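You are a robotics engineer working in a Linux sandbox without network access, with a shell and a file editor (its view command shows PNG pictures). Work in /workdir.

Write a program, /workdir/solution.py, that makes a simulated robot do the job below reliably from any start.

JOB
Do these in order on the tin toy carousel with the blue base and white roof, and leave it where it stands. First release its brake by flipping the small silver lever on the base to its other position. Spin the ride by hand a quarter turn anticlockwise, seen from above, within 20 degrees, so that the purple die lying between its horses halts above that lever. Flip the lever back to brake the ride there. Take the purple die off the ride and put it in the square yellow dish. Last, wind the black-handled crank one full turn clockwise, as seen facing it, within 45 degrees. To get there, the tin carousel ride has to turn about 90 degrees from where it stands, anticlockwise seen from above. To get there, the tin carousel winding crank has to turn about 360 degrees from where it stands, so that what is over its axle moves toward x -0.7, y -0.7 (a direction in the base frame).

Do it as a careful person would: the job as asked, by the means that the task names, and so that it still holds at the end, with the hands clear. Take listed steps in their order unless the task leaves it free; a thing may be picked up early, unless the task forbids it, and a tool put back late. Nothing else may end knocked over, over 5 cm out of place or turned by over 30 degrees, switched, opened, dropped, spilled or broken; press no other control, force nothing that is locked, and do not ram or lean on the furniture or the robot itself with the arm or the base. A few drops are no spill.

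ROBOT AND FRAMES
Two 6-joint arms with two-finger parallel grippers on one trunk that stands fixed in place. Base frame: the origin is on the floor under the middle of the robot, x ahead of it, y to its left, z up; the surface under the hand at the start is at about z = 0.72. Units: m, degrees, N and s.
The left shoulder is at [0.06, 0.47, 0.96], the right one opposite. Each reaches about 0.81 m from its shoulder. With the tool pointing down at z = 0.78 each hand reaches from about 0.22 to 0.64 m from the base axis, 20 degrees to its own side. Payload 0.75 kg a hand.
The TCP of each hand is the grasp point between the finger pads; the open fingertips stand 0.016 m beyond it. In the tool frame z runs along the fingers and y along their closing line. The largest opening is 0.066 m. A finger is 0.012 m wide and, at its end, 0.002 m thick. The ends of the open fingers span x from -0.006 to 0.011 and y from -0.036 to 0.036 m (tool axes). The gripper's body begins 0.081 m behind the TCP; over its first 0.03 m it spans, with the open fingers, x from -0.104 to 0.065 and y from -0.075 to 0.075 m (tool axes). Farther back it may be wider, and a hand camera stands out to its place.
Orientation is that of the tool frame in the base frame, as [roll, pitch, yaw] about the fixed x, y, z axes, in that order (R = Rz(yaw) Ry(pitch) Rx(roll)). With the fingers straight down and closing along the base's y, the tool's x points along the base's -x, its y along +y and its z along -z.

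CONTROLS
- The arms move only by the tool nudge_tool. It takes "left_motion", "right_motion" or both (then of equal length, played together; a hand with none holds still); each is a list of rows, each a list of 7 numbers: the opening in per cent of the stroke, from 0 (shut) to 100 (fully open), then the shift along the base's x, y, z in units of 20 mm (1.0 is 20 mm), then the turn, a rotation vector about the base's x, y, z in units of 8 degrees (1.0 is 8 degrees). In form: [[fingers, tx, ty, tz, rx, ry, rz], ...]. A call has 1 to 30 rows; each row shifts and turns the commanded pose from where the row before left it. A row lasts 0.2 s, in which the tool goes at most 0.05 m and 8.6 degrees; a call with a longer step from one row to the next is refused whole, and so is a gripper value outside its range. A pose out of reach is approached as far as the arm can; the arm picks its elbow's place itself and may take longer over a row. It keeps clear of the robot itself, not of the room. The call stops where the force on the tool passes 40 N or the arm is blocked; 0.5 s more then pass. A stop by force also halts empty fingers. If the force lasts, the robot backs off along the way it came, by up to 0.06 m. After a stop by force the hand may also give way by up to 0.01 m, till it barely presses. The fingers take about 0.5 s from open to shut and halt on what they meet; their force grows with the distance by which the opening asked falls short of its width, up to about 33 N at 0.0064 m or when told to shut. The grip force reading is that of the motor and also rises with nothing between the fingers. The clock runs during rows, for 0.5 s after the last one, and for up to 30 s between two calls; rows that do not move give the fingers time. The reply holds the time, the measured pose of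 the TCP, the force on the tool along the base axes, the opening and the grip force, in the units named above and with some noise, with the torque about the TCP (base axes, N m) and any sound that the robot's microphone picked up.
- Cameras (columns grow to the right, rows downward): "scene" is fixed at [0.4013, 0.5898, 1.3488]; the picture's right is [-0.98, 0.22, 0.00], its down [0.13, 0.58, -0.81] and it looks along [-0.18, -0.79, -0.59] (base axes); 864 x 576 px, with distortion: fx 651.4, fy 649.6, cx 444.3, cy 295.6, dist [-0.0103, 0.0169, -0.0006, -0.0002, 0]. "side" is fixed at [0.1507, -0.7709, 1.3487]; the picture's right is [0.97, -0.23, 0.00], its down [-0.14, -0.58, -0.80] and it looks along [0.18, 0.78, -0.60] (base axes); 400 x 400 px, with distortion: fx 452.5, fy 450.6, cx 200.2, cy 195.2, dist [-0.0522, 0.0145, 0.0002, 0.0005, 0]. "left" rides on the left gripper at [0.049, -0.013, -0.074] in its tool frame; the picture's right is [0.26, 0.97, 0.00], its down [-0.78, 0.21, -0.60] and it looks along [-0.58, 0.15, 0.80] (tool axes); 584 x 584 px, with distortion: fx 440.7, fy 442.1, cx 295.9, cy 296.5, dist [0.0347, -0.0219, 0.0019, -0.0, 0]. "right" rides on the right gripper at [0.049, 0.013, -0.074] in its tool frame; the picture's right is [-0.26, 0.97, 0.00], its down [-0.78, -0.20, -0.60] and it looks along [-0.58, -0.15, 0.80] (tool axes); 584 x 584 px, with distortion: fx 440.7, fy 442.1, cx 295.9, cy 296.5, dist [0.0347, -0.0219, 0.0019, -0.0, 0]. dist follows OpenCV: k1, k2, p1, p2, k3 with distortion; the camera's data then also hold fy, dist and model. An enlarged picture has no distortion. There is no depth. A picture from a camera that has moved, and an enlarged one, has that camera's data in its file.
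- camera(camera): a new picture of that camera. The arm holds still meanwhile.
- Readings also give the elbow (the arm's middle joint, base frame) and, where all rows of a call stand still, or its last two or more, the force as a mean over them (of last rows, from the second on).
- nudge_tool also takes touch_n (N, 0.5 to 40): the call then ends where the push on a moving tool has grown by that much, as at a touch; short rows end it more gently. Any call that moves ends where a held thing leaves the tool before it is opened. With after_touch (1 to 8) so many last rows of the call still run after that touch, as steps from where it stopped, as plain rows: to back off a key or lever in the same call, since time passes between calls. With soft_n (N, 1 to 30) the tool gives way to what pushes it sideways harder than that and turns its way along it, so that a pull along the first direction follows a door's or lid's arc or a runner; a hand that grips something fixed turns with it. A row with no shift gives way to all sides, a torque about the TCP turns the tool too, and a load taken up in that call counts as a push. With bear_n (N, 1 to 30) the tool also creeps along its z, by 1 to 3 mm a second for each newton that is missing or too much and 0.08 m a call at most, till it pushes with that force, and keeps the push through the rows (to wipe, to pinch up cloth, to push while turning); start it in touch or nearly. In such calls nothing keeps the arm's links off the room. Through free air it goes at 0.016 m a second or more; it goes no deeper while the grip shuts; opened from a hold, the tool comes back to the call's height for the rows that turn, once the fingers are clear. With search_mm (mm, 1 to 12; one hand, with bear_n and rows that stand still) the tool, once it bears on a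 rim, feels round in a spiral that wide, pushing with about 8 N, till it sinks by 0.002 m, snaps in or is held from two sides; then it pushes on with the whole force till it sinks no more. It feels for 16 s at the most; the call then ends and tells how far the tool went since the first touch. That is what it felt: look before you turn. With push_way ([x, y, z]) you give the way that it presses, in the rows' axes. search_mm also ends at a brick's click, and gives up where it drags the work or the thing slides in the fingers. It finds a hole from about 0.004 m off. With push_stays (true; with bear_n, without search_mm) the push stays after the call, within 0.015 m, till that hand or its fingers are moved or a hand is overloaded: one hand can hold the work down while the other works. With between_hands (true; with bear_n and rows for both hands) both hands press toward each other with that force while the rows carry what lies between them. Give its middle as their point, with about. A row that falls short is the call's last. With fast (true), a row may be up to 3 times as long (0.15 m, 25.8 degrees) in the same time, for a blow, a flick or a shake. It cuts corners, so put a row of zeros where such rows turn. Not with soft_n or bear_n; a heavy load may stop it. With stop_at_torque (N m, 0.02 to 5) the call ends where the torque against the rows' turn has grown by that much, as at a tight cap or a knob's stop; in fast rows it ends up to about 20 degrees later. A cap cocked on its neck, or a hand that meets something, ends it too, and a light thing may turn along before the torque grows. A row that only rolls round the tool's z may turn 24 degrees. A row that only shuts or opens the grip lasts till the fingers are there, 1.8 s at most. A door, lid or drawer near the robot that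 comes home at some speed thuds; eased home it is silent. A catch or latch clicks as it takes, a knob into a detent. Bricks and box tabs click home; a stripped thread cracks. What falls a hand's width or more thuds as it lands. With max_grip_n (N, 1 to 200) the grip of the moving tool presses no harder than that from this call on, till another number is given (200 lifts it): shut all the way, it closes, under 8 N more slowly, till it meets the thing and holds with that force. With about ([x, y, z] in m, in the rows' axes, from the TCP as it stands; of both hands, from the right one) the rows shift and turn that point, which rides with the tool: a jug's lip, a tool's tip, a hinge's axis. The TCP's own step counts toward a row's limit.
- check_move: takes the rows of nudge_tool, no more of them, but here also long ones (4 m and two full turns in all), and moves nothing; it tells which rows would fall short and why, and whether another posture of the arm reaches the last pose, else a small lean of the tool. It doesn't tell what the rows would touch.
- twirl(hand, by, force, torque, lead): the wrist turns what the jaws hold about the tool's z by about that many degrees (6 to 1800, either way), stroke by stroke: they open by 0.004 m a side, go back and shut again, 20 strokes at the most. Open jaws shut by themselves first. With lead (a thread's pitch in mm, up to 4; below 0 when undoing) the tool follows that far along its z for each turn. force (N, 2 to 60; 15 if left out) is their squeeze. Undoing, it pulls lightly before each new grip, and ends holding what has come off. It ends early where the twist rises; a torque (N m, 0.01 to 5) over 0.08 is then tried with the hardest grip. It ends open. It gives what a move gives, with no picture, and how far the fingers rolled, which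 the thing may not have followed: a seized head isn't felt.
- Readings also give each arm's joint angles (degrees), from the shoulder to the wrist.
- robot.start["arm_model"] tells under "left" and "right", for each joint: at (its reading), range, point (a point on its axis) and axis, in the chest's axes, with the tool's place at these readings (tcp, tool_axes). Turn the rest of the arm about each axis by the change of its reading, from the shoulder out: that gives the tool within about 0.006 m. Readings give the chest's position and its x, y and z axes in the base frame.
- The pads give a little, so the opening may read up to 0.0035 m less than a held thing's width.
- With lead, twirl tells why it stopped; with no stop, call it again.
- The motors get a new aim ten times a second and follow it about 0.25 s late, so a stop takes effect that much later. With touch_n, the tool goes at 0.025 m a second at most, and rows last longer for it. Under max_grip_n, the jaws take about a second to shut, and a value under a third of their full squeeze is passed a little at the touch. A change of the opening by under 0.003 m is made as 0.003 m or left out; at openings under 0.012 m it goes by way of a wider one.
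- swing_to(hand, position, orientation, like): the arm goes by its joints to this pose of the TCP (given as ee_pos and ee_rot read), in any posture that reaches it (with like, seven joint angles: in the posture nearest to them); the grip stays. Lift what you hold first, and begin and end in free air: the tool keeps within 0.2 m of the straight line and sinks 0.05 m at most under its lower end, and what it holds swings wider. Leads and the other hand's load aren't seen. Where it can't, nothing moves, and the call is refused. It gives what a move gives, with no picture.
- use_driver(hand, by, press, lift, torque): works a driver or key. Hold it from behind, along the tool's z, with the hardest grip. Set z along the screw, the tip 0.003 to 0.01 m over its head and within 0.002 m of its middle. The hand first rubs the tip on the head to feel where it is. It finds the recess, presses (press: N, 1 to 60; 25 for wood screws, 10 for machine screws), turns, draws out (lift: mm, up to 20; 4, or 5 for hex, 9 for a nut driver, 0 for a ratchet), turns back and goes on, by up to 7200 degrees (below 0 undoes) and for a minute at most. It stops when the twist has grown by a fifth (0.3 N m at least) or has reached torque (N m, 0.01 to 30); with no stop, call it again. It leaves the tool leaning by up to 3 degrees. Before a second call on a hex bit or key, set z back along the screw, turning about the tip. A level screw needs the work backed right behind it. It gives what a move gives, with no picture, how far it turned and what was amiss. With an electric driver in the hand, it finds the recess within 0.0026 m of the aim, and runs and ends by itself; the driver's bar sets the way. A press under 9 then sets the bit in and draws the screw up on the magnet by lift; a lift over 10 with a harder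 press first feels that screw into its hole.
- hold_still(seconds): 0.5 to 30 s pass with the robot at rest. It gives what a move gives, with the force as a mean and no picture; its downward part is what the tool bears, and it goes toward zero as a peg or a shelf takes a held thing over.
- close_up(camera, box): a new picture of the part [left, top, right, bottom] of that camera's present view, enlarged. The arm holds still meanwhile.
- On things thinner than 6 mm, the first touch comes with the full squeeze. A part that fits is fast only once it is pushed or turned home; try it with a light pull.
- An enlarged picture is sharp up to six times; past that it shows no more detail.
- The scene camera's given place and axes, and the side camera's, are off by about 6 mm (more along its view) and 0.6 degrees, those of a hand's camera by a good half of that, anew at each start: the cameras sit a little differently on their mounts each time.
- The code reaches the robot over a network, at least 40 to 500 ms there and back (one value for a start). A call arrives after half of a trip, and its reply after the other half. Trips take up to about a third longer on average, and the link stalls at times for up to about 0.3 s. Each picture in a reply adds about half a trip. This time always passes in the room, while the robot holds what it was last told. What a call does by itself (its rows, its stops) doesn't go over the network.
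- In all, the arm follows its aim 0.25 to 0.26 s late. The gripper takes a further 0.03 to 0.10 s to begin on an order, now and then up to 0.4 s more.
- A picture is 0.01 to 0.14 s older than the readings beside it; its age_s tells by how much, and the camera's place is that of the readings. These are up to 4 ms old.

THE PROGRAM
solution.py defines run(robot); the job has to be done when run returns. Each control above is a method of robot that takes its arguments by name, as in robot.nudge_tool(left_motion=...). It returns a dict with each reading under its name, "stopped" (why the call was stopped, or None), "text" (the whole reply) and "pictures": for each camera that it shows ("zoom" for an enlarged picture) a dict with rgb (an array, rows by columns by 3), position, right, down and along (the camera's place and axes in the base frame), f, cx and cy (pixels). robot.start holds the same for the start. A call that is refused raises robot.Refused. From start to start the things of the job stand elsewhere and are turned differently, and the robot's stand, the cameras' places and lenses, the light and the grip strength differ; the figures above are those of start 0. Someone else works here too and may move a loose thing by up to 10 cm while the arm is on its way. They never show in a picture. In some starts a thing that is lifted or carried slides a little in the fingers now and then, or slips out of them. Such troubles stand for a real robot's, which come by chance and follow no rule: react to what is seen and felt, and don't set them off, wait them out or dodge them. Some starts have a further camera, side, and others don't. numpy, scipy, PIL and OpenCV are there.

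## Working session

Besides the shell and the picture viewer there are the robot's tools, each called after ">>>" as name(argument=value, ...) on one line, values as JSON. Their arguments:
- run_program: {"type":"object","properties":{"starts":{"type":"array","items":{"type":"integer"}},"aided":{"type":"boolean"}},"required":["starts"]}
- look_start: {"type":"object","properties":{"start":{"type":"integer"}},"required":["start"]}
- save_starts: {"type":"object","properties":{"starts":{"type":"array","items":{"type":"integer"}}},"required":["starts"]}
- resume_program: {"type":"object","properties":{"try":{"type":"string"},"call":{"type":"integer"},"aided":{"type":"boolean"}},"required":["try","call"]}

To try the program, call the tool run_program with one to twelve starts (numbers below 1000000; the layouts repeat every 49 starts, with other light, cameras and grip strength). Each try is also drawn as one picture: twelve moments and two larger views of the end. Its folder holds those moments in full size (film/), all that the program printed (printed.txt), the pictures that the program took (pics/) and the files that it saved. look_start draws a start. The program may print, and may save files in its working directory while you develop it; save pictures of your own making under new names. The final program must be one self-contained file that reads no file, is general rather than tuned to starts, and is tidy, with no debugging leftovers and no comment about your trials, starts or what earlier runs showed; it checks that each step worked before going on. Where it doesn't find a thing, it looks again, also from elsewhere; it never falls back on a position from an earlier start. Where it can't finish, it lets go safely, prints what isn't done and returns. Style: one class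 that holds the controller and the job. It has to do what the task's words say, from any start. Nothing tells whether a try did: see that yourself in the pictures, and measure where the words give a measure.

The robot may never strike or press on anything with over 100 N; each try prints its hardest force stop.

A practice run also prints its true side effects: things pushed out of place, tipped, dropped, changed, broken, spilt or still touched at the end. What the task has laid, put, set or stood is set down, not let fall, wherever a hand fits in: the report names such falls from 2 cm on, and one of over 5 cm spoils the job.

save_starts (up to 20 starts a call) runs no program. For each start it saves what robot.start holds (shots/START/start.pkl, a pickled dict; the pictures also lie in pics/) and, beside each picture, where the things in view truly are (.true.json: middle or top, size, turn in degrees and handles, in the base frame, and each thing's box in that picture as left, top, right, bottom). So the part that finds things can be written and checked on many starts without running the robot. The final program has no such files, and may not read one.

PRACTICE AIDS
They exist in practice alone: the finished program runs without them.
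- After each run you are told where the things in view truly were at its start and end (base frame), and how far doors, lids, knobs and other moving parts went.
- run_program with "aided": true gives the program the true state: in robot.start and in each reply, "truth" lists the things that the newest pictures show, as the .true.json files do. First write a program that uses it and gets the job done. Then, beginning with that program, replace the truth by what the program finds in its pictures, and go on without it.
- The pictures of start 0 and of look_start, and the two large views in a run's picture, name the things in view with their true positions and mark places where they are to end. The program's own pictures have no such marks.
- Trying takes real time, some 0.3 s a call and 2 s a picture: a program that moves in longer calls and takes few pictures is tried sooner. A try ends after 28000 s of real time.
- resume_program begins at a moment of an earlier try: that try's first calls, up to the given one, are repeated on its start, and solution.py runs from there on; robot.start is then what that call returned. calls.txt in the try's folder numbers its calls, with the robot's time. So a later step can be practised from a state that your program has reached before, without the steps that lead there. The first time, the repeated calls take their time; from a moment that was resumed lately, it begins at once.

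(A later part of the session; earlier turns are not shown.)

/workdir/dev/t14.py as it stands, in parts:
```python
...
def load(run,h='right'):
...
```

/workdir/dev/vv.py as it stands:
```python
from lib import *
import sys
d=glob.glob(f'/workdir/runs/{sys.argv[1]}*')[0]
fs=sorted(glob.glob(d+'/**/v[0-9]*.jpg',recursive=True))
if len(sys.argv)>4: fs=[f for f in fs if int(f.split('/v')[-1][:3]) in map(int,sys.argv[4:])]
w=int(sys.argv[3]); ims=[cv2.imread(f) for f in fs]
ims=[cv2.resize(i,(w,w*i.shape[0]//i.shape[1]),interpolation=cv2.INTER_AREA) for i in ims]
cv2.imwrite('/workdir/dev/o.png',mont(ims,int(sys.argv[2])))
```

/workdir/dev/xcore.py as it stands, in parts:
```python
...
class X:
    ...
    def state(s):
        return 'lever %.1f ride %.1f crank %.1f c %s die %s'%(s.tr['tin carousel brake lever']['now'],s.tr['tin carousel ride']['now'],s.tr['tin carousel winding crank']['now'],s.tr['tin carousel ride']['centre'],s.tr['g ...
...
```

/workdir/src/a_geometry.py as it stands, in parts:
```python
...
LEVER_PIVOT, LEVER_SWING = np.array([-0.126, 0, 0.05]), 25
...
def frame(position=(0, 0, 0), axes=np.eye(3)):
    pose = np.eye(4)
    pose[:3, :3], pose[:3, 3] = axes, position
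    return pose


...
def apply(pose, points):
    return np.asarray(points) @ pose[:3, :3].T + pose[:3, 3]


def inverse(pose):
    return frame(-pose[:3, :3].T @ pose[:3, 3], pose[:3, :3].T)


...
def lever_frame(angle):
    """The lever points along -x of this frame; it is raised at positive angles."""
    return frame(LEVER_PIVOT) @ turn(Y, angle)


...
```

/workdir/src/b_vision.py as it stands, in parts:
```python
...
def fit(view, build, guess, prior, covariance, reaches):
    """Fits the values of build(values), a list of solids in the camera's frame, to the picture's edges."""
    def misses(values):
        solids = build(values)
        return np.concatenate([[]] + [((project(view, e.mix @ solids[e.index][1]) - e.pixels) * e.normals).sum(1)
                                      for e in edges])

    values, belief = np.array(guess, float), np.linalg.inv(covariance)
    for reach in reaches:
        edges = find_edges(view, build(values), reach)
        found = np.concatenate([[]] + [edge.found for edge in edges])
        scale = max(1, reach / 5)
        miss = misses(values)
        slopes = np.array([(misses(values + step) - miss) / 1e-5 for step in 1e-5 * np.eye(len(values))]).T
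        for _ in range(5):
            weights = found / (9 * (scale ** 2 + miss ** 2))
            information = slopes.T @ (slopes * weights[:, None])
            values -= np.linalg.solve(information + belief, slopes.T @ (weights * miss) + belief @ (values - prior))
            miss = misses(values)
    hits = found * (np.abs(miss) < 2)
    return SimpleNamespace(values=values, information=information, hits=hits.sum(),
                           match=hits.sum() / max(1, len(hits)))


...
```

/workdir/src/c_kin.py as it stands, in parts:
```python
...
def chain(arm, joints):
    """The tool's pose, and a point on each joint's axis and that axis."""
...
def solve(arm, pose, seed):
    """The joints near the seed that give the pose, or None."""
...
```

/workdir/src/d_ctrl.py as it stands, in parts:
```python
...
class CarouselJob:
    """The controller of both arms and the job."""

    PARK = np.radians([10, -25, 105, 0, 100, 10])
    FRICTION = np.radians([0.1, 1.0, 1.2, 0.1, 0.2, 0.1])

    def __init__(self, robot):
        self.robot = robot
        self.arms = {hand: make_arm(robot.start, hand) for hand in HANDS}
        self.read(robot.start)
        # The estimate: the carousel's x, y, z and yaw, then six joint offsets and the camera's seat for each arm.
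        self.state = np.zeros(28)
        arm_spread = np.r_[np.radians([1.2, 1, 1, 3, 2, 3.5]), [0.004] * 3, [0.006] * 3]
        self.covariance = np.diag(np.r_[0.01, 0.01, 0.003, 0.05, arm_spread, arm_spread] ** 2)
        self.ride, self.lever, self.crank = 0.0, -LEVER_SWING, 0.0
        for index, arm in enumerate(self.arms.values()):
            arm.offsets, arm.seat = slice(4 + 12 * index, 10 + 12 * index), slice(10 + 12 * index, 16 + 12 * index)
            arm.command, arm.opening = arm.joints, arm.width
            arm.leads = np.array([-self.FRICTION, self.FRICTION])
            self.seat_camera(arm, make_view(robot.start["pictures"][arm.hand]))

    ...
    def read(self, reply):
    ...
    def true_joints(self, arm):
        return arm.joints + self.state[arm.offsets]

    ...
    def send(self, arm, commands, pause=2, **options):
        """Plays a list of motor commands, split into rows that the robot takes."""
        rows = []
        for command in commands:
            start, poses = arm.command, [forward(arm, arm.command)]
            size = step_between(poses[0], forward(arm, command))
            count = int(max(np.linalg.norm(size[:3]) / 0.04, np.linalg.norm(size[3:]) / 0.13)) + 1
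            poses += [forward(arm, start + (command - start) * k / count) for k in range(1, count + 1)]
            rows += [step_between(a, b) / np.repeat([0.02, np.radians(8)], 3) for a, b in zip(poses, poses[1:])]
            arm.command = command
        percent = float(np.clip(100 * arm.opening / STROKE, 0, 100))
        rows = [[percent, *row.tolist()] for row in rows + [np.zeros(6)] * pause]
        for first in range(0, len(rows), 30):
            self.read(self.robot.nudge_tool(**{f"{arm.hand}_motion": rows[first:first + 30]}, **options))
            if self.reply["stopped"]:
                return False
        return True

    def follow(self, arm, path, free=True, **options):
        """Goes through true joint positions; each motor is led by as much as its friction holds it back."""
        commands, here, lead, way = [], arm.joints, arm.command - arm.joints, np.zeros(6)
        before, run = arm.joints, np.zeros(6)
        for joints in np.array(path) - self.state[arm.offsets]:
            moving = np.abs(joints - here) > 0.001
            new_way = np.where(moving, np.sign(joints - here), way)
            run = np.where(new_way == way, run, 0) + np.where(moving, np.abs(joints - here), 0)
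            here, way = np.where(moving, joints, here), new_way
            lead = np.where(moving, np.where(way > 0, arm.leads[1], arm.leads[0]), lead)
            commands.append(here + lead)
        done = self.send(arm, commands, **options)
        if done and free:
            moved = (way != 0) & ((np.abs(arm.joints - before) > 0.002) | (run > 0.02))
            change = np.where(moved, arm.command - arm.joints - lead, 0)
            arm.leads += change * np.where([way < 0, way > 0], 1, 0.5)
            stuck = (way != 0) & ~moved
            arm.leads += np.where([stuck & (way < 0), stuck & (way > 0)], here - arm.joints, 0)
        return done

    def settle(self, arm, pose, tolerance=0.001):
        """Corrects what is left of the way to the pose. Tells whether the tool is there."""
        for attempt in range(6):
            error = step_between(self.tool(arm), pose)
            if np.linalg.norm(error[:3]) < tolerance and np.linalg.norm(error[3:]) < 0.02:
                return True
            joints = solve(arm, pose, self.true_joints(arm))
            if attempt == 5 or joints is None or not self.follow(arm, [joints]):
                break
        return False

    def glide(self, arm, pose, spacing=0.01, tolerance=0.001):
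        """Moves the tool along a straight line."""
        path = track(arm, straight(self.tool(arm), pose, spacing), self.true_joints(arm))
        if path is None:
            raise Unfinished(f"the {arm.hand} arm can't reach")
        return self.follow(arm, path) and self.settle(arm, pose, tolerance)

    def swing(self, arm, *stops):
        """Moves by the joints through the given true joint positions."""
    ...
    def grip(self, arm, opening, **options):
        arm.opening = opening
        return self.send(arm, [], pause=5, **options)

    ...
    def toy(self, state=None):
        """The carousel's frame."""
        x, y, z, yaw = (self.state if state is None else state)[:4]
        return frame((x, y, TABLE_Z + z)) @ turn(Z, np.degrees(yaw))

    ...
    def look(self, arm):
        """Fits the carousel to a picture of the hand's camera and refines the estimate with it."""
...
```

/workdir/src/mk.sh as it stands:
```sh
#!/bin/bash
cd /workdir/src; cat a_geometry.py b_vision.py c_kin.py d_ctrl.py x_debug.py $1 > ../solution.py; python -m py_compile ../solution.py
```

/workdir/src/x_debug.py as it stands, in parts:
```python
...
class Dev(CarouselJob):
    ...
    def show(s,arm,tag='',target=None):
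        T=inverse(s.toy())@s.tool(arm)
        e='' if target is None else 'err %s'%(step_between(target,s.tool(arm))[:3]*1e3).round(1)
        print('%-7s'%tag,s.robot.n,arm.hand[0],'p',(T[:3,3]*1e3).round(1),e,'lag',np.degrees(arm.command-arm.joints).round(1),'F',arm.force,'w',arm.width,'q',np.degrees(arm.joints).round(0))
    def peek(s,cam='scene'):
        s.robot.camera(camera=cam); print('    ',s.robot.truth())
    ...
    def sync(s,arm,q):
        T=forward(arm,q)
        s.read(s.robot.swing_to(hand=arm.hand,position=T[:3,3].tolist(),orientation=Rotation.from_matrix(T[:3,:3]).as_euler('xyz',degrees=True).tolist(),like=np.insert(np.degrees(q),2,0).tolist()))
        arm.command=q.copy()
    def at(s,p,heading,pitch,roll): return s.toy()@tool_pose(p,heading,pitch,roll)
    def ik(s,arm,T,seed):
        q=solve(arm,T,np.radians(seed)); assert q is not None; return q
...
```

```bash
cat $(find /workdir/runs/008* -name servo.txt)
```

```text
0      cmd [ 0.07  0.09 -0.67 -0.2   0.33 -0.17] q [0. 0. 0. 0. 0. 0.] [1.  3.9 4.9] [-0.26, 0.03, -0.31]
hold   cmd [ 0.07  0.09 -0.67 -0.2   0.33 -0.17] q [0. 0. 0. 0. 0. 0.] [0.3 4.8 5.7] [-0.3, 0.04, -0.27]
hold   cmd [ 0.07  0.09 -0.67 -0.2   0.33 -0.17] q [0. 0. 0. 0. 0. 0.] [0.6 4.6 4.8] [-0.28, 0.01, -0.26]
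hold   cmd [ 0.07  0.09 -0.67 -0.2   0.33 -0.17] q [0. 0. 0. 0. 0. 0.] [0.2 4.2 4.6] [-0.32, 0.01, -0.3]
hold   cmd [ 0.07  0.09 -0.67 -0.2   0.33 -0.17] q [0. 0. 0. 0. 0. 0.] [0.7 3.7 5.3] [-0.3, 0.02, -0.26]
hold   cmd [ 0.07  0.09 -0.67 -0.2   0.33 -0.17] q [0. 0. 0. 0. 0. 0.] [0.3 4.4 5.3] [-0.3, 0.03, -0.22]
zero   cmd [ 0.07  0.09 -0.67 -0.2   0.33 -0.17] q [0. 0. 0. 0. 0. 0.] [0.7 3.4 4.7] [-0.29, 0.01, -0.3]
zero   cmd [ 0.07  0.09 -0.67 -0.2   0.33 -0.17] q [0. 0. 0. 0. 0. 0.] [1.1 4.5 5.1] [-0.29, 0.0, -0.28]
zero   cmd [ 0.07  0.09 -0.67 -0.2   0.33 -0.17] q [-0.   -0.02  0.03 -0.01 -0.01  0.01] [0.5 5.1 4.6] [-0.31, 0.0, -0.3]
j0     cmd [ 0.37  0.09 -0.67 -0.2   0.33 -0.17] q [ 0.25  0.22 -0.02 -0.28  0.1   0.17] [-0.3 -2.1  4.8] [-0.11, 0.08, -0.12]
j0     cmd [ 0.67  0.09 -0.67 -0.2   0.33 -0.17] q [ 0.39  0.25 -0.03 -0.18  0.04  0.08] [-0.6 -2.9  3.6] [-0.11, -0.15, -0.11]
j0     cmd [ 1.27  0.09 -0.67 -0.2   0.33 -0.17] q [ 1.14  0.31 -0.02 -0.08  0.07 -0.04] [ -2.  -11.1   3.2] [0.12, -0.09, 0.08]
j0     cmd [ 0.97  0.09 -0.67 -0.2   0.33 -0.17] q [ 1.15  0.33 -0.05 -0.07  0.12 -0.13] [-1.4 -5.7  3.3] [-0.14, -0.13, -0.11]
j0     cmd [ 0.67  0.09 -0.67 -0.2   0.33 -0.17] q [ 0.78  0.41 -0.19  0.34  0.29 -0.52] [ -3.8 -13.9   2.1] [0.22, -0.01, 0.25]
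j0     cmd [ 0.07  0.09 -0.67 -0.2   0.33 -0.17] q [ 0.24  0.39 -0.14 -0.03  0.27 -0.25] [-2.  -3.7  2.9] [-0.15, 0.05, -0.21]
hold   cmd [ 0.07  0.09 -0.67 -0.2   0.33 -0.17] q [ 0.24  0.39 -0.14 -0.03  0.27 -0.25] [-1.6 -4.1  3.5] [-0.15, 0.04, -0.22]
j1     cmd [ 0.07  0.59 -0.67 -0.2   0.33 -0.17] q [ 0.12  0.34 -0.04 -0.11  0.02 -0.19] [-1.1  1.9  5. ] [-0.32, -0.17, -0.19]
j1     cmd [ 0.07  1.09 -0.67 -0.2   0.33 -0.17] q [ 0.1   1.12 -0.08 -0.    0.06 -0.25] [-1.8 -2.2  3.4] [-0.29, -0.09, -0.24]
j1     cmd [ 0.07  2.09 -0.67 -0.2   0.33 -0.17] q [ 0.01  1.98 -0.12  0.06  0.05 -0.38] [-0.8 -1.6  4.8] [-0.12, -0.11, -0.01]
j1     cmd [ 0.07  1.59 -0.67 -0.2   0.33 -0.17] q [ 0.03  1.95  0.01 -0.24 -0.03 -0.2 ] [-1.6 -4.1  1.8] [0.19, -0.04, 0.25]
j1     cmd [ 0.07  1.09 -0.67 -0.2   0.33 -0.17] q [ 0.03  2.   -0.1  -0.19  0.11 -0.27] [-1.3 -6.4  0.5] [0.19, 0.18, 0.11]
j1     cmd [ 0.07  0.09 -0.67 -0.2   0.33 -0.17] q [ 0.04  2.   -0.08  0.03  0.1  -0.46] [ 0.4  2.5 -4.3] [-0.22, -0.07, -0.16]
j1     cmd [ 0.07 -0.91 -0.67 -0.2   0.33 -0.17] q [ 0.04  1.85 -0.29  0.04  0.38 -0.07] [ 1.2  0.5 -8.3] [0.27, 0.17, 0.25]
j1     cmd [ 0.07  0.09 -0.67 -0.2   0.33 -0.17] q [ 0.05  1.85 -0.38 -0.15  0.45  0.07] [ 2.2  9.3 -2.3] [-0.15, 0.04, -0.27]
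hold   cmd [ 0.07  0.09 -0.67 -0.2   0.33 -0.17] q [ 0.05  1.85 -0.38 -0.15  0.45  0.07] [ 2.4  8.4 -2.3] [-0.13, 0.08, -0.23]
j2     cmd [ 0.07  0.09 -0.17 -0.2   0.33 -0.17] q [ 0.04  1.81 -0.31  0.02  0.3  -0.24] [ 0.8  5.7 -3.7] [0.12, -0.06, 0.18]
j2     cmd [ 0.07  0.09  0.33 -0.2   0.33 -0.17] q [ 0.02  1.8  -0.1   0.29  0.3  -0.53] [ 2.6  9.4 -2.6] [0.11, -0.04, 0.12]
j2     cmd [ 0.07  0.09  1.33 -0.2   0.33 -0.17] q [ 0.02  1.81  1.64  0.02  0.3  -0.2 ] [ 3.3 14.5 -4.3] [-0.01, 0.11, -0.12]
j2     cmd [ 0.07  0.09  0.83 -0.2   0.33 -0.17] q [-0.06  1.8   1.67  0.09  0.21 -0.3 ] [-2.8 -3.7 -4.4] [-0.19, -0.17, -0.13]
j2     cmd [ 0.07  0.09  0.33 -0.2   0.33 -0.17] q [-0.04  1.84  0.98  0.02  0.3  -0.17] [-0.9 -7.8 -3.3] [0.29, 0.19, 0.19]
j2     cmd [ 0.07  0.09 -0.67 -0.2   0.33 -0.17] q [ 0.1   1.88  0.    0.02  0.33 -0.11] [ 0.9  2.  -4.3] [-0.25, -0.19, -0.2]
j2     cmd [ 0.07  0.09 -1.67 -0.2   0.33 -0.17] q [ 0.08  1.84 -0.51 -0.15  0.23  0.09] [-0.8 -5.3 -4.7] [-0.05, 0.09, -0.14]
j2     cmd [ 0.07  0.09 -0.67 -0.2   0.33 -0.17] q [ 0.09  1.87 -0.57 -0.02  0.28 -0.09] [ 3.  15.5 -2.4] [-0.32, -0.13, -0.24]
hold   cmd [ 0.07  0.09 -0.67 -0.2   0.33 -0.17] q [ 0.09  1.87 -0.57 -0.02  0.28 -0.09] [ 3.5 14.9 -3. ] [-0.31, -0.12, -0.2]
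j3     cmd [ 0.07  0.09 -0.67  0.1   0.33 -0.17] q [ 0.08  1.88 -0.54  0.33  0.28 -0.27] [ 0.   1.5 -4.2] [0.29, 0.03, 0.29]
j3     cmd [ 0.07  0.09 -0.67  0.4   0.33 -0.17] q [ 0.09  1.84 -0.45  0.42  0.23 -0.28] [ 1.7  7.7 -3.5] [-0.11, -0.1, 0.0]
j3     cmd [ 0.07  0.09 -0.67  1.    0.33 -0.17] q [ 0.06  1.87 -0.51  1.31  0.26 -0.38] [ 0.3  0.7 -3.8] [0.15, -0.06, 0.17]
j3     cmd [ 0.07  0.09 -0.67  0.7   0.33 -0.17] q [ 0.07  1.87 -0.5   1.19  0.28 -0.31] [ 1.5  5.4 -5. ] [0.19, 0.16, 0.08]
j3     cmd [ 0.07  0.09 -0.67  0.4   0.33 -0.17] q [ 0.07  1.87 -0.5   1.19  0.28 -0.31] [ 1.6  6.3 -4.5] [0.24, 0.16, 0.09]
j3     cmd [ 0.07  0.09 -0.67 -0.2   0.33 -0.17] q [ 0.08  1.82 -0.41  0.41  0.22 -0.27] [ 0.1  1.5 -3.5] [0.13, 0.12, 0.04]
hold   cmd [ 0.07  0.09 -0.67 -0.2   0.33 -0.17] q [ 0.08  1.82 -0.41  0.41  0.22 -0.27] [ 1.5  1.2 -4.4] [0.12, 0.1, 0.02]
j4     cmd [ 0.07  0.09 -0.67 -0.2   0.63 -0.17] q [ 0.08  1.82 -0.41  0.41  0.22 -0.27] [ 1.3  8.4 -3.7] [0.07, 0.11, -0.13]
j4     cmd [ 0.07  0.09 -0.67 -0.2   0.93 -0.17] q [ 0.07  1.83 -0.44  0.04  0.7  -0.29] [ 1.4  2.7 -2.9] [0.34, 0.21, 0.15]
j4     cmd [ 0.07  0.09 -0.67 -0.2   1.53 -0.17] q [ 0.09  1.83 -0.46 -0.01  1.45 -0.25] [ 0.3 -0.3 -4.2] [0.31, 0.02, 0.33]
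j4     cmd [ 0.07  0.09 -0.67 -0.2   1.23 -0.17] q [ 0.09  1.86 -0.51  0.02  1.56 -0.27] [-0.5 -5.9 -3.8] [0.25, 0.03, 0.27]
j4     cmd [ 0.07  0.09 -0.67 -0.2   0.93 -0.17] q [ 0.07  1.87 -0.54  0.11  0.93 -0.36] [ 1.2 12.3 -2.6] [-0.31, -0.02, -0.29]
j4     cmd [ 0.07  0.09 -0.67 -0.2   0.33 -0.17] q [ 0.07  1.86 -0.52  0.1   0.39 -0.29] [ 2.1 11.6 -2.3] [-0.27, 0.02, -0.3]
hold   cmd [ 0.07  0.09 -0.67 -0.2   0.33 -0.17] q [ 0.07  1.86 -0.52  0.1   0.39 -0.29] [ 2.8 12.4 -1.8] [-0.29, -0.02, -0.29]
j5     cmd [ 0.07  0.09 -0.67 -0.2   0.33  0.13] q [ 0.07  1.86 -0.52  0.1   0.39 -0.29] [ 1.8 11.8 -2.8] [-0.25, -0.01, -0.31]
j5     cmd [ 0.07  0.09 -0.67 -0.2   0.33  0.43] q [ 0.09  1.83 -0.46  0.02  0.35  0.32] [ 1.9  8.9 -2.9] [-0.27, -0.2, -0.14]
j5     cmd [ 0.07  0.09 -0.67 -0.2   0.33  1.03] q [ 0.09  1.85 -0.49  0.06  0.37  0.67] [ 0.   0.6 -3. ] [-0.17, -0.14, -0.02]
j5     cmd [ 0.07  0.09 -0.67 -0.2   0.33  0.73] q [ 0.09  1.86 -0.52 -0.05  0.4   0.72] [-0.4 -2.9 -3. ] [0.2, 0.19, 0.13]
j5     cmd [ 0.07  0.09 -0.67 -0.2   0.33  0.43] q [ 0.09  1.86 -0.52 -0.05  0.4   0.72] [-0.3 -1.4 -2.4] [0.21, 0.19, 0.11]
j5     cmd [ 0.07  0.09 -0.67 -0.2   0.33 -0.17] q [ 0.06  1.84 -0.5   0.23  0.35 -0.15] [-0.6  4.9 -3.1] [-0.15, -0.11, -0.08]
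hold   cmd [ 0.07  0.09 -0.67 -0.2   0.33 -0.17] q [ 0.06  1.84 -0.5   0.23  0.35 -0.15] [-0.4  4.9 -3.5] [-0.12, -0.13, -0.09]
```

```bash
cd /workdir/dev; python - <<'E'
import pickle
L=pickle.load(open('/workdir/runs/007_start0/log.pkl','rb'))
for n in (23,24,25,26,27,28): 
    k,kw,r=L[n-1]; print(n,k,[ (t['name'][-6:],t.get('now')) for t in r.get('truth',[])])
print([t for t in L[24][2]['truth'] if 'lever' in t['name'] or t['name']=='tin carousel'])
E
cd ../src; python - <<'E'
import re
s=open('d_ctrl.py').read()
s=s.replace("""    FRICTION = np.radians([0.1, 1.0, 1.2, 0.1, 0.2, 0.1])
""","""    LEADS = np.radians([[-0.1, -1.8, -0.9, -0.2, -0.1, -0.2], [0.1, 0.0, 0.0, 0.2, 0.1, 0.2]])
    LEARNING = np.array([0.3, 0.9, 0.7, 0.15, 0.25, 0.15])
    STIFFNESS = 150.0
""")
s=s.replace("arm.leads = np.array([-self.FRICTION, self.FRICTION])","arm.leads = self.LEADS.copy()")
s=s.replace("""            if self.reply["stopped"]:
                return False""","""            if self.reply["stopped"]:
                arm.command = arm.joints
                return False""")
a=s.index("    def follow"); b=s.index("    def settle")
s=s[:a]+'''    def follow(self, arm, path, pushes=None, **options):
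        """Goes through true joint positions, pushing with the given forces.

        Each motor is led by as much as friction and weight hold it back; free moves refine these leads.
        """
        commands, here, lead, way = [], arm.joints, np.clip(arm.command - arm.joints, *arm.leads), np.zeros(6)
        for index, joints in enumerate(path):
            step = joints - self.state[arm.offsets] - here
            moving = np.abs(step) > 0.001
            here, way = here + moving * step, np.where(moving, np.sign(step), way)
            lead = np.where(moving, np.where(way > 0, arm.leads[1], arm.leads[0]), lead)
            commands.append(here + lead)
            if pushes is not None:
                tool, points, axes = chain(arm, joints)
                commands[-1] += np.cross(axes, tool[:3, 3] - points) @ pushes[index] / self.STIFFNESS
        done = self.send(arm, commands, **options)
        if done and pushes is None:
            change = self.LEARNING * np.clip(here - arm.joints, -0.03, 0.03)
            arm.leads += change * np.array([way < 0, way > 0]) + 0.4 * change * np.array([way > 0, way < 0])
            arm.leads.sort(axis=0)
        return done

'''+s[b:]
s=s.replace("tolerance=0.001","tolerance=0.0015").replace("range(6):\n            error","range(5):\n            error").replace("attempt == 5","attempt == 4")
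open('d_ctrl.py','w').write(s)
E
cat > e6.py <<'E'
def exp(j):
    c=j.robot.tr['tin carousel ride']['centre']; j.state[:2]=c[:2]
    R,L=j.arms['right'],j.arms['left']
    for a in (L,R): j.sync(a,j.PARK)
    SA=[70,30,95,-60,60,110]
    j.swing(R,j.ik(R,j.at([-.26,0,.34],0,65,180),SA),j.ik(R,j.at([-.25,0,.22],0,52,180),SA)); j.look(R)
    R.opening=.03
    def hold(angle,back=0): return j.at(apply(lever_frame(angle),[-.024,0,0]),0,44,180)@frame([-.004,0,-.010-back])
    def ang():
        p=apply(inverse(j.toy())@j.tool(R),[.004,0,.010])-LEVER_PIVOT; return np.degrees(np.arctan2(p[2],-p[0])),np.hypot(p[0],p[2]),p[1]
    for sg in (1,-1):
        T=hold(-25*sg,.035); print(j.glide(R,T)); j.show(R,'pre',T); j.look(R)
        T=hold(-25*sg); print(j.glide(R,T,.005)); j.show(R,'at',T)
        j.grip(R,0,max_grip_n=8); j.show(R,'shut',T); print(j.reply['right_grip_force'])
        for k in range(0,9):
            a=np.clip(ang()[0]+sg*10,-25,25)
            j.follow(R,[solve(R,hold(a),j.true_joints(R))],pushes=[(j.toy()@lever_frame(a))[:3,2]*sg*k*2]); j.show(R,'F%d'%(2*k),T); print(np.round(ang(),4)); j.peek('right')
            if abs(j.robot.tr['tin carousel brake lever']['now']-25-25*sg)<5: break
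        j.follow(R,[j.true_joints(R)],pushes=[np.zeros(3)]); j.grip(R,.03); j.show(R,'open',T)
        j.lever=25*sg
    T=hold(25,.05); print(j.glide(R,T)); j.show(R,'back',T); j.look(R)
E
./mk.sh e6.py
```

```text
23 nudge_tool [(' lever', 0.2), ('l ride', -0.2), ('me die', None), ('e dish', None), (' crank', -0.0), ('rousel', None), ('oy car', None), (' truck', None)]
24 nudge_tool [(' lever', 0.6), ('l ride', -0.2), ('me die', None), ('e dish', None), (' crank', -0.0), ('rousel', None), ('oy car', None), (' truck', None)]
25 camera [(' lever', 0.6), ('l ride', -0.2), ('me die', None), ('e dish', None), (' crank', -0.0), ('rousel', None), ('oy car', None), (' truck', None)]
26 nudge_tool [(' lever', 0.9), ('l ride', -0.2), ('me die', None), ('e dish', None), (' crank', -0.0), ('rousel', None), ('oy car', None), (' truck', None)]
27 camera [(' lever', 0.9), ('l ride', -0.2), ('me die', None), ('e dish', None), (' crank', -0.0), ('rousel', None), ('oy car', None), (' truck', None)]
28 nudge_tool [(' lever', 1.5), ('l ride', -0.2), ('me die', None), ('e dish', None), (' crank', -0.0), ('rousel', None), ('oy car', None), (' truck', None)]
[{'name': 'tin carousel brake lever', 'centre': [0.38, 0.0, 0.764], 'handles': [[0.374, 0.0, 0.761]], 'moves': 'turns', 'axis': [-0.01, 1.0, 0.0], 'pivot': [0.394, 0.0, 0.77], 'now': 0.6, 'shut_open': [0.0, 50.0]}, {'name': 'tin carousel', 'centre': [0.52, -0.001, 0.773], 'size': [0.256, 0.256, 0.106], 'yaw': -135.0, 'tilt': 0, 'foot_top_z': [0.72, 0.826]}]
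```

>>> run_program(starts=[0], aided=true)

```text
start 0: the program ran to its end; ended at 66 s after 49 calls; force stops 0; side effects: none; picture: runs/009_start0/film.png
truly, at the start (base frame, m): tin carousel brake lever middle [0.38, 0.001, 0.763], turned to -0.0 degrees (shut 0.0, open 50.0); tin carousel ride middle [0.52, 0.0, 0.95], turned to 0.0 degrees (shut 0.0, open 360.0); game die middle [0.524, 0.049, 0.843], turned -129.0 degrees; finished badge dish middle [0.428, -0.324, 0.732], turned -7.0 degrees; tin carousel winding crank middle [0.404, 0.116, 0.744], turned to -0.0 degrees (shut 0.0, open 360.0); tin carousel middle [0.52, 0.0, 0.773], turned -135.0 degrees
truly, at the end (base frame, m): tin carousel brake lever middle [0.379, 0.002, 0.763], turned to 0.1 degrees (shut 0.0, open 50.0); tin carousel ride middle [0.519, 0.0, 0.95], turned to -0.2 degrees (shut 0.0, open 360.0); game die middle [0.523, 0.049, 0.843], turned -129.0 degrees; finished badge dish middle [0.428, -0.324, 0.732], turned -7.0 degrees; tin carousel winding crank middle [0.403, 0.116, 0.744], turned to 0.0 degrees (shut 0.0, open 360.0); tin carousel middle [0.519, 0.0, 0.773], turned -135.0 degrees
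truly, parts that move: tin carousel brake lever turns from 0 (shut) to 50 (open) degrees: -0 at the start, -0 to 2.3 on the way, 0.1 at the end; tin carousel ride turns from 0 (shut) to 360 (open) degrees: 0 at the start, -0.2 to 0 on the way, -0.2 at the end; tin carousel winding crank turns from 0 (shut) to 360 (open) degrees: -0 at the start, -0 to -0 on the way, 0 at the end
 lag [-0.2 -2.1  0.3 -0.3  0.1  0.5] F [-0.3 -2.  -8.2] w 0.0 q [ 71.  47.  78. -63.  53. 109.]
[75.911   0.0418  0.0073]
     TRUE lever 0.2 ride -0.2 crank 0.0 c [0.519, 0.0] die [0.523, 0.049, 0.843]
F12     28 r p [-140.7    7.   100.5] err [11.5  6.9 50.8] lag [-0.  -0.4  0.  -0.3 -0.2  0.5] F [ -3.2 -13.1   1.1] w 0.0 q [ 71.  47.  78. -63.  53. 110.]
[76.1956  0.042   0.0074]
     TRUE lever 0.2 ride -0.2 crank 0.0 c [0.519, 0.0] die [0.523, 0.049, 0.843]
F14     30 r p [-140.7    7.1  100.5] err [11.5  7.  50.8] lag [-0.2 -0.8 -0.2 -0.4 -0.1  0.4] F [-3.8 -7.9 -1.8] w 0.0 q [ 71.  47.  78. -63.  53. 110.]
[76.2038  0.042   0.0075]
     TRUE lever 0.2 ride -0.2 crank 0.0 c [0.519, 0.0] die [0.523, 0.049, 0.843]
F16     32 r p [-139.7    8.3  102.1] err [12.6  8.2 52.4] lag [-0.3 -1.1 -0.3 -0.4  0.1  0.4] F [-3.  -3.2 -3.2] w 0.0 q [ 71.  47.  78. -63.  52. 110.]
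[78.072   0.0434  0.0088]
     TRUE lever 0.2 ride -0.2 crank 0.0 c [0.519, 0.0] die [0.523, 0.049, 0.843]
open    35 r p [-139.3    9.3  103.3] err [13.   9.2 53.6] lag [-0.3 -1.2  0.2 -0.3 -0.1  0.3] F [-2.7 -7.3 -1.7] w 0.03 q [ 71.  47.  77. -63.  53. 110.]
True
pre     39 r p [-176.8   -0.8   94.2] err [ 0.6 -0.8 -0. ] lag [-0.1 -1.6  0.4 -0.1 -0.1  0.4] F [ 3.9 19.4 -7.1] w 0.03 q [ 75.  45.  82. -61.  55. 110.]
look 40 r  match 0.69 hits 141 jump [0.1 0.1 1.4] [0.3 0.  0. ] ride -0.2 TRUE lever 0.1 ride -0.2 crank 0.0 c [0.519, 0.0] die [0.523, 0.049, 0.843]
True
at      41 r p [-151.9   -0.7   70.3] err [ 0.2 -0.7  0.3] lag [-0.2  0.4 -0.1 -0.4 -0.3  0. ] F [ -7.4 -14.4   6.1] w 0.03 q [ 72.  49.  79. -63.  52. 110.]
shut    42 r p [-151.1    0.7   70.7] err [1.  0.7 0.7] lag [-0.1  0.4  0.  -0.1  0.   0. ] F [-3.  -7.8  4.8] w 0.0 q [ 72.  49.  79. -63.  52. 110.]
0.0
F0      43 r p [-153.5    1.    68.7] err [-1.4  1.  -1.2] lag [ 0.1  0.6  0.4 -0.2  0.   0.1] F [ 0.1 -1.1  4.5] w 0.0 q [ 72.  49.  79. -63.  52. 110.]
[21.0716  0.0248  0.001 ]
     TRUE lever 0.1 ride -0.2 crank 0.0 c [0.519, 0.0] die [0.523, 0.049, 0.843]
open    46 r p [-154.4    0.4   68.5] err [-2.2  0.4 -1.5] lag [ 0.1  0.4  0.3 -0.5 -0.   0.6] F [-1.7 -8.1  4.5] w 0.03 q [ 72.  49.  79. -63.  52. 110.]
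True
back    48 r p [-188.3    0.2  105.2] err [-0.2  0.2  0.5] lag [ 0.1 -1.8  0.9 -0.5 -0.3  0.8] F [ 5.1 16.7 -6.8] w 0.03 q [ 76.  44.  82. -61.  56. 109.]
look 49 r  match 0.69 hits 148 jump [ 0.9 -0.1  0.4] [0.1 0.1 0.1] ride 1.0 TRUE lever 0.1 ride -0.2 crank 0.0 c [0.519, 0.0] die [0.523, 0.049, 0.843]
```

```bash
cd /workdir/dev; cut -c1-150 ../runs/009_start0/printed.txt | head -36; python vv.py 009 4 450
```

```text
look 5 r  match 0.81 hits 299 jump [ -1.7 -10.8  -3.7] [ 0.6  3.7 -1.5] ride 0.0 TRUE lever -0.0 ride 0.0 crank -0.0 c [0.52, 0.0] die [0.524, 0.049, 
True
pre     9 r p [-177.2   -0.7   73.1] err [ 0.1 -0.7 -0.9] lag [ 0.2 -2.8 -0.1 -0.1  0.2 -0.1] F [ 3.7 13.9 -8.3] w 0.03 q [ 75.  48.  81. -63.  54. 11
look 10 r  match 0.68 hits 140 jump [ 0.4  0.1 -1.3] [-0.  -0.1 -0.2] ride 0.1 TRUE lever -0.0 ride 0.0 crank -0.0 c [0.52, 0.0] die [0.524, 0.049, 0.
True
at      14 r p [-153.    -0.3   49.9] err [-0.8 -0.3  0.2] lag [-0.3 -0.5  0.3 -0.3  0.1  0.2] F [0.8 4.4 3.7] w 0.03 q [ 72.  52.  79. -64.  51. 112.
shut    15 r p [-152.4   -0.1   50.3] err [-0.2 -0.1  0.6] lag [-0.3 -0.5  0.2  0.   0.2  0.4] F [0.4 2.2 3. ] w 0.012 q [ 72.  52.  79. -65.  51. 112
5.5
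F0      16 r p [-154.    -1.9   50.8] err [-1.8 -1.8  1.1] lag [ 0.2 -2.9 -0.  -0.1  0.2  0.1] F [ 10.3  19.8 -13.8] w 0.012 q [ 72.  51.  79. -64.  5
[-20.9933   0.0253  -0.0019]
     TRUE lever 1.7 ride -0.2 crank 0.0 c [0.519, -0.001] die [0.523, 0.048, 0.843]
F2      18 r p [-154.3   -1.8   51.2] err [-2.1 -1.8  1.5] lag [ 0.2 -3.4 -0.5 -0.5  0.2  0.1] F [  4.4   4.8 -12.9] w 0.012 q [ 72.  51.  79. -64.  5
[-19.9387   0.0254  -0.0018]
     TRUE lever 2.2 ride -0.2 crank 0.0 c [0.519, -0.001] die [0.523, 0.048, 0.843]
F4      20 r p [-154.3   -1.7   51.7] err [-2.1 -1.7  2. ] lag [ 0.2 -3.8 -0.7 -0.5  0.3  0.1] F [  3.2   2.2 -14.6] w 0.012 q [ 72.  51.  79. -64.  5
[-18.8793   0.0252  -0.0018]
     TRUE lever 2.3 ride -0.2 crank 0.0 c [0.519, -0.001] die [0.523, 0.048, 0.843]
F6      22 r p [-153.2    3.8   68.3] err [-1.   3.8 18.6] lag [ 0.2 -2.6 -0.9 -0.3  0.2  0.4] F [-0.1  0.7 -6.9] w 0.0067 q [ 72.  50.  79. -64.  52.
[20.5665  0.0242  0.004 ]
     TRUE lever 0.2 ride -0.2 crank 0.0 c [0.519, 0.0] die [0.523, 0.049, 0.843]
   STOPPED 24 stopped in row 1 (right hand): the held thing left the tool; the commanded pose is now the measured one
F8      24 r p [-152.7    4.9   70. ] err [-0.5  4.9 20.4] lag [0. 0. 0. 0. 0. 0.] F [ 0.5 -2.8  1.4] w 0.0 q [ 72.  49.  79. -64.  52. 112.]
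[24.8313  0.0245  0.0052]
     TRUE lever 0.2 ride -0.2 crank 0.0 c [0.519, 0.0] die [0.523, 0.049, 0.843]
F10     26 r p [-140.8    6.9  100.2] err [11.4  6.8 50.6] lag [-0.2 -2.1  0.3 -0.3  0.1  0.5] F [-0.3 -2.  -8.2] w 0.0 q [ 71.  47.  78. -63.  53. 10
[75.911   0.0418  0.0073]
     TRUE lever 0.2 ride -0.2 crank 0.0 c [0.519, 0.0] die [0.523, 0.049, 0.843]
F12     28 r p [-140.7    7.   100.5] err [11.5  6.9 50.8] lag [-0.  -0.4  0.  -0.3 -0.2  0.5] F [ -3.2 -13.1   1.1] w 0.0 q [ 71.  47.  78. -63.  53.
[76.1956  0.042   0.0074]
     TRUE lever 0.2 ride -0.2 crank 0.0 c [0.519, 0.0] die [0.523, 0.049, 0.843]
F14     30 r p [-140.7    7.1  100.5] err [11.5  7.  50.8] lag [-0.2 -0.8 -0.2 -0.4 -0.1  0.4] F [-3.8 -7.9 -1.8] w 0.0 q [ 71.  47.  78. -63.  53. 11
[76.2038  0.042   0.0075]
     TRUE lever 0.2 ride -0.2 crank 0.0 c [0.519, 0.0] die [0.523, 0.049, 0.843]
F16     32 r p [-139.7    8.3  102.1] err [12.6  8.2 52.4] lag [-0.3 -1.1 -0.3 -0.4  0.1  0.4] F [-3.  -3.2 -3.2] w 0.0 q [ 71.  47.  78. -63.  52. 11
[78.072   0.0434  0.0088]
     TRUE lever 0.2 ride -0.2 crank 0.0 c [0.519, 0.0] die [0.523, 0.049, 0.843]
```

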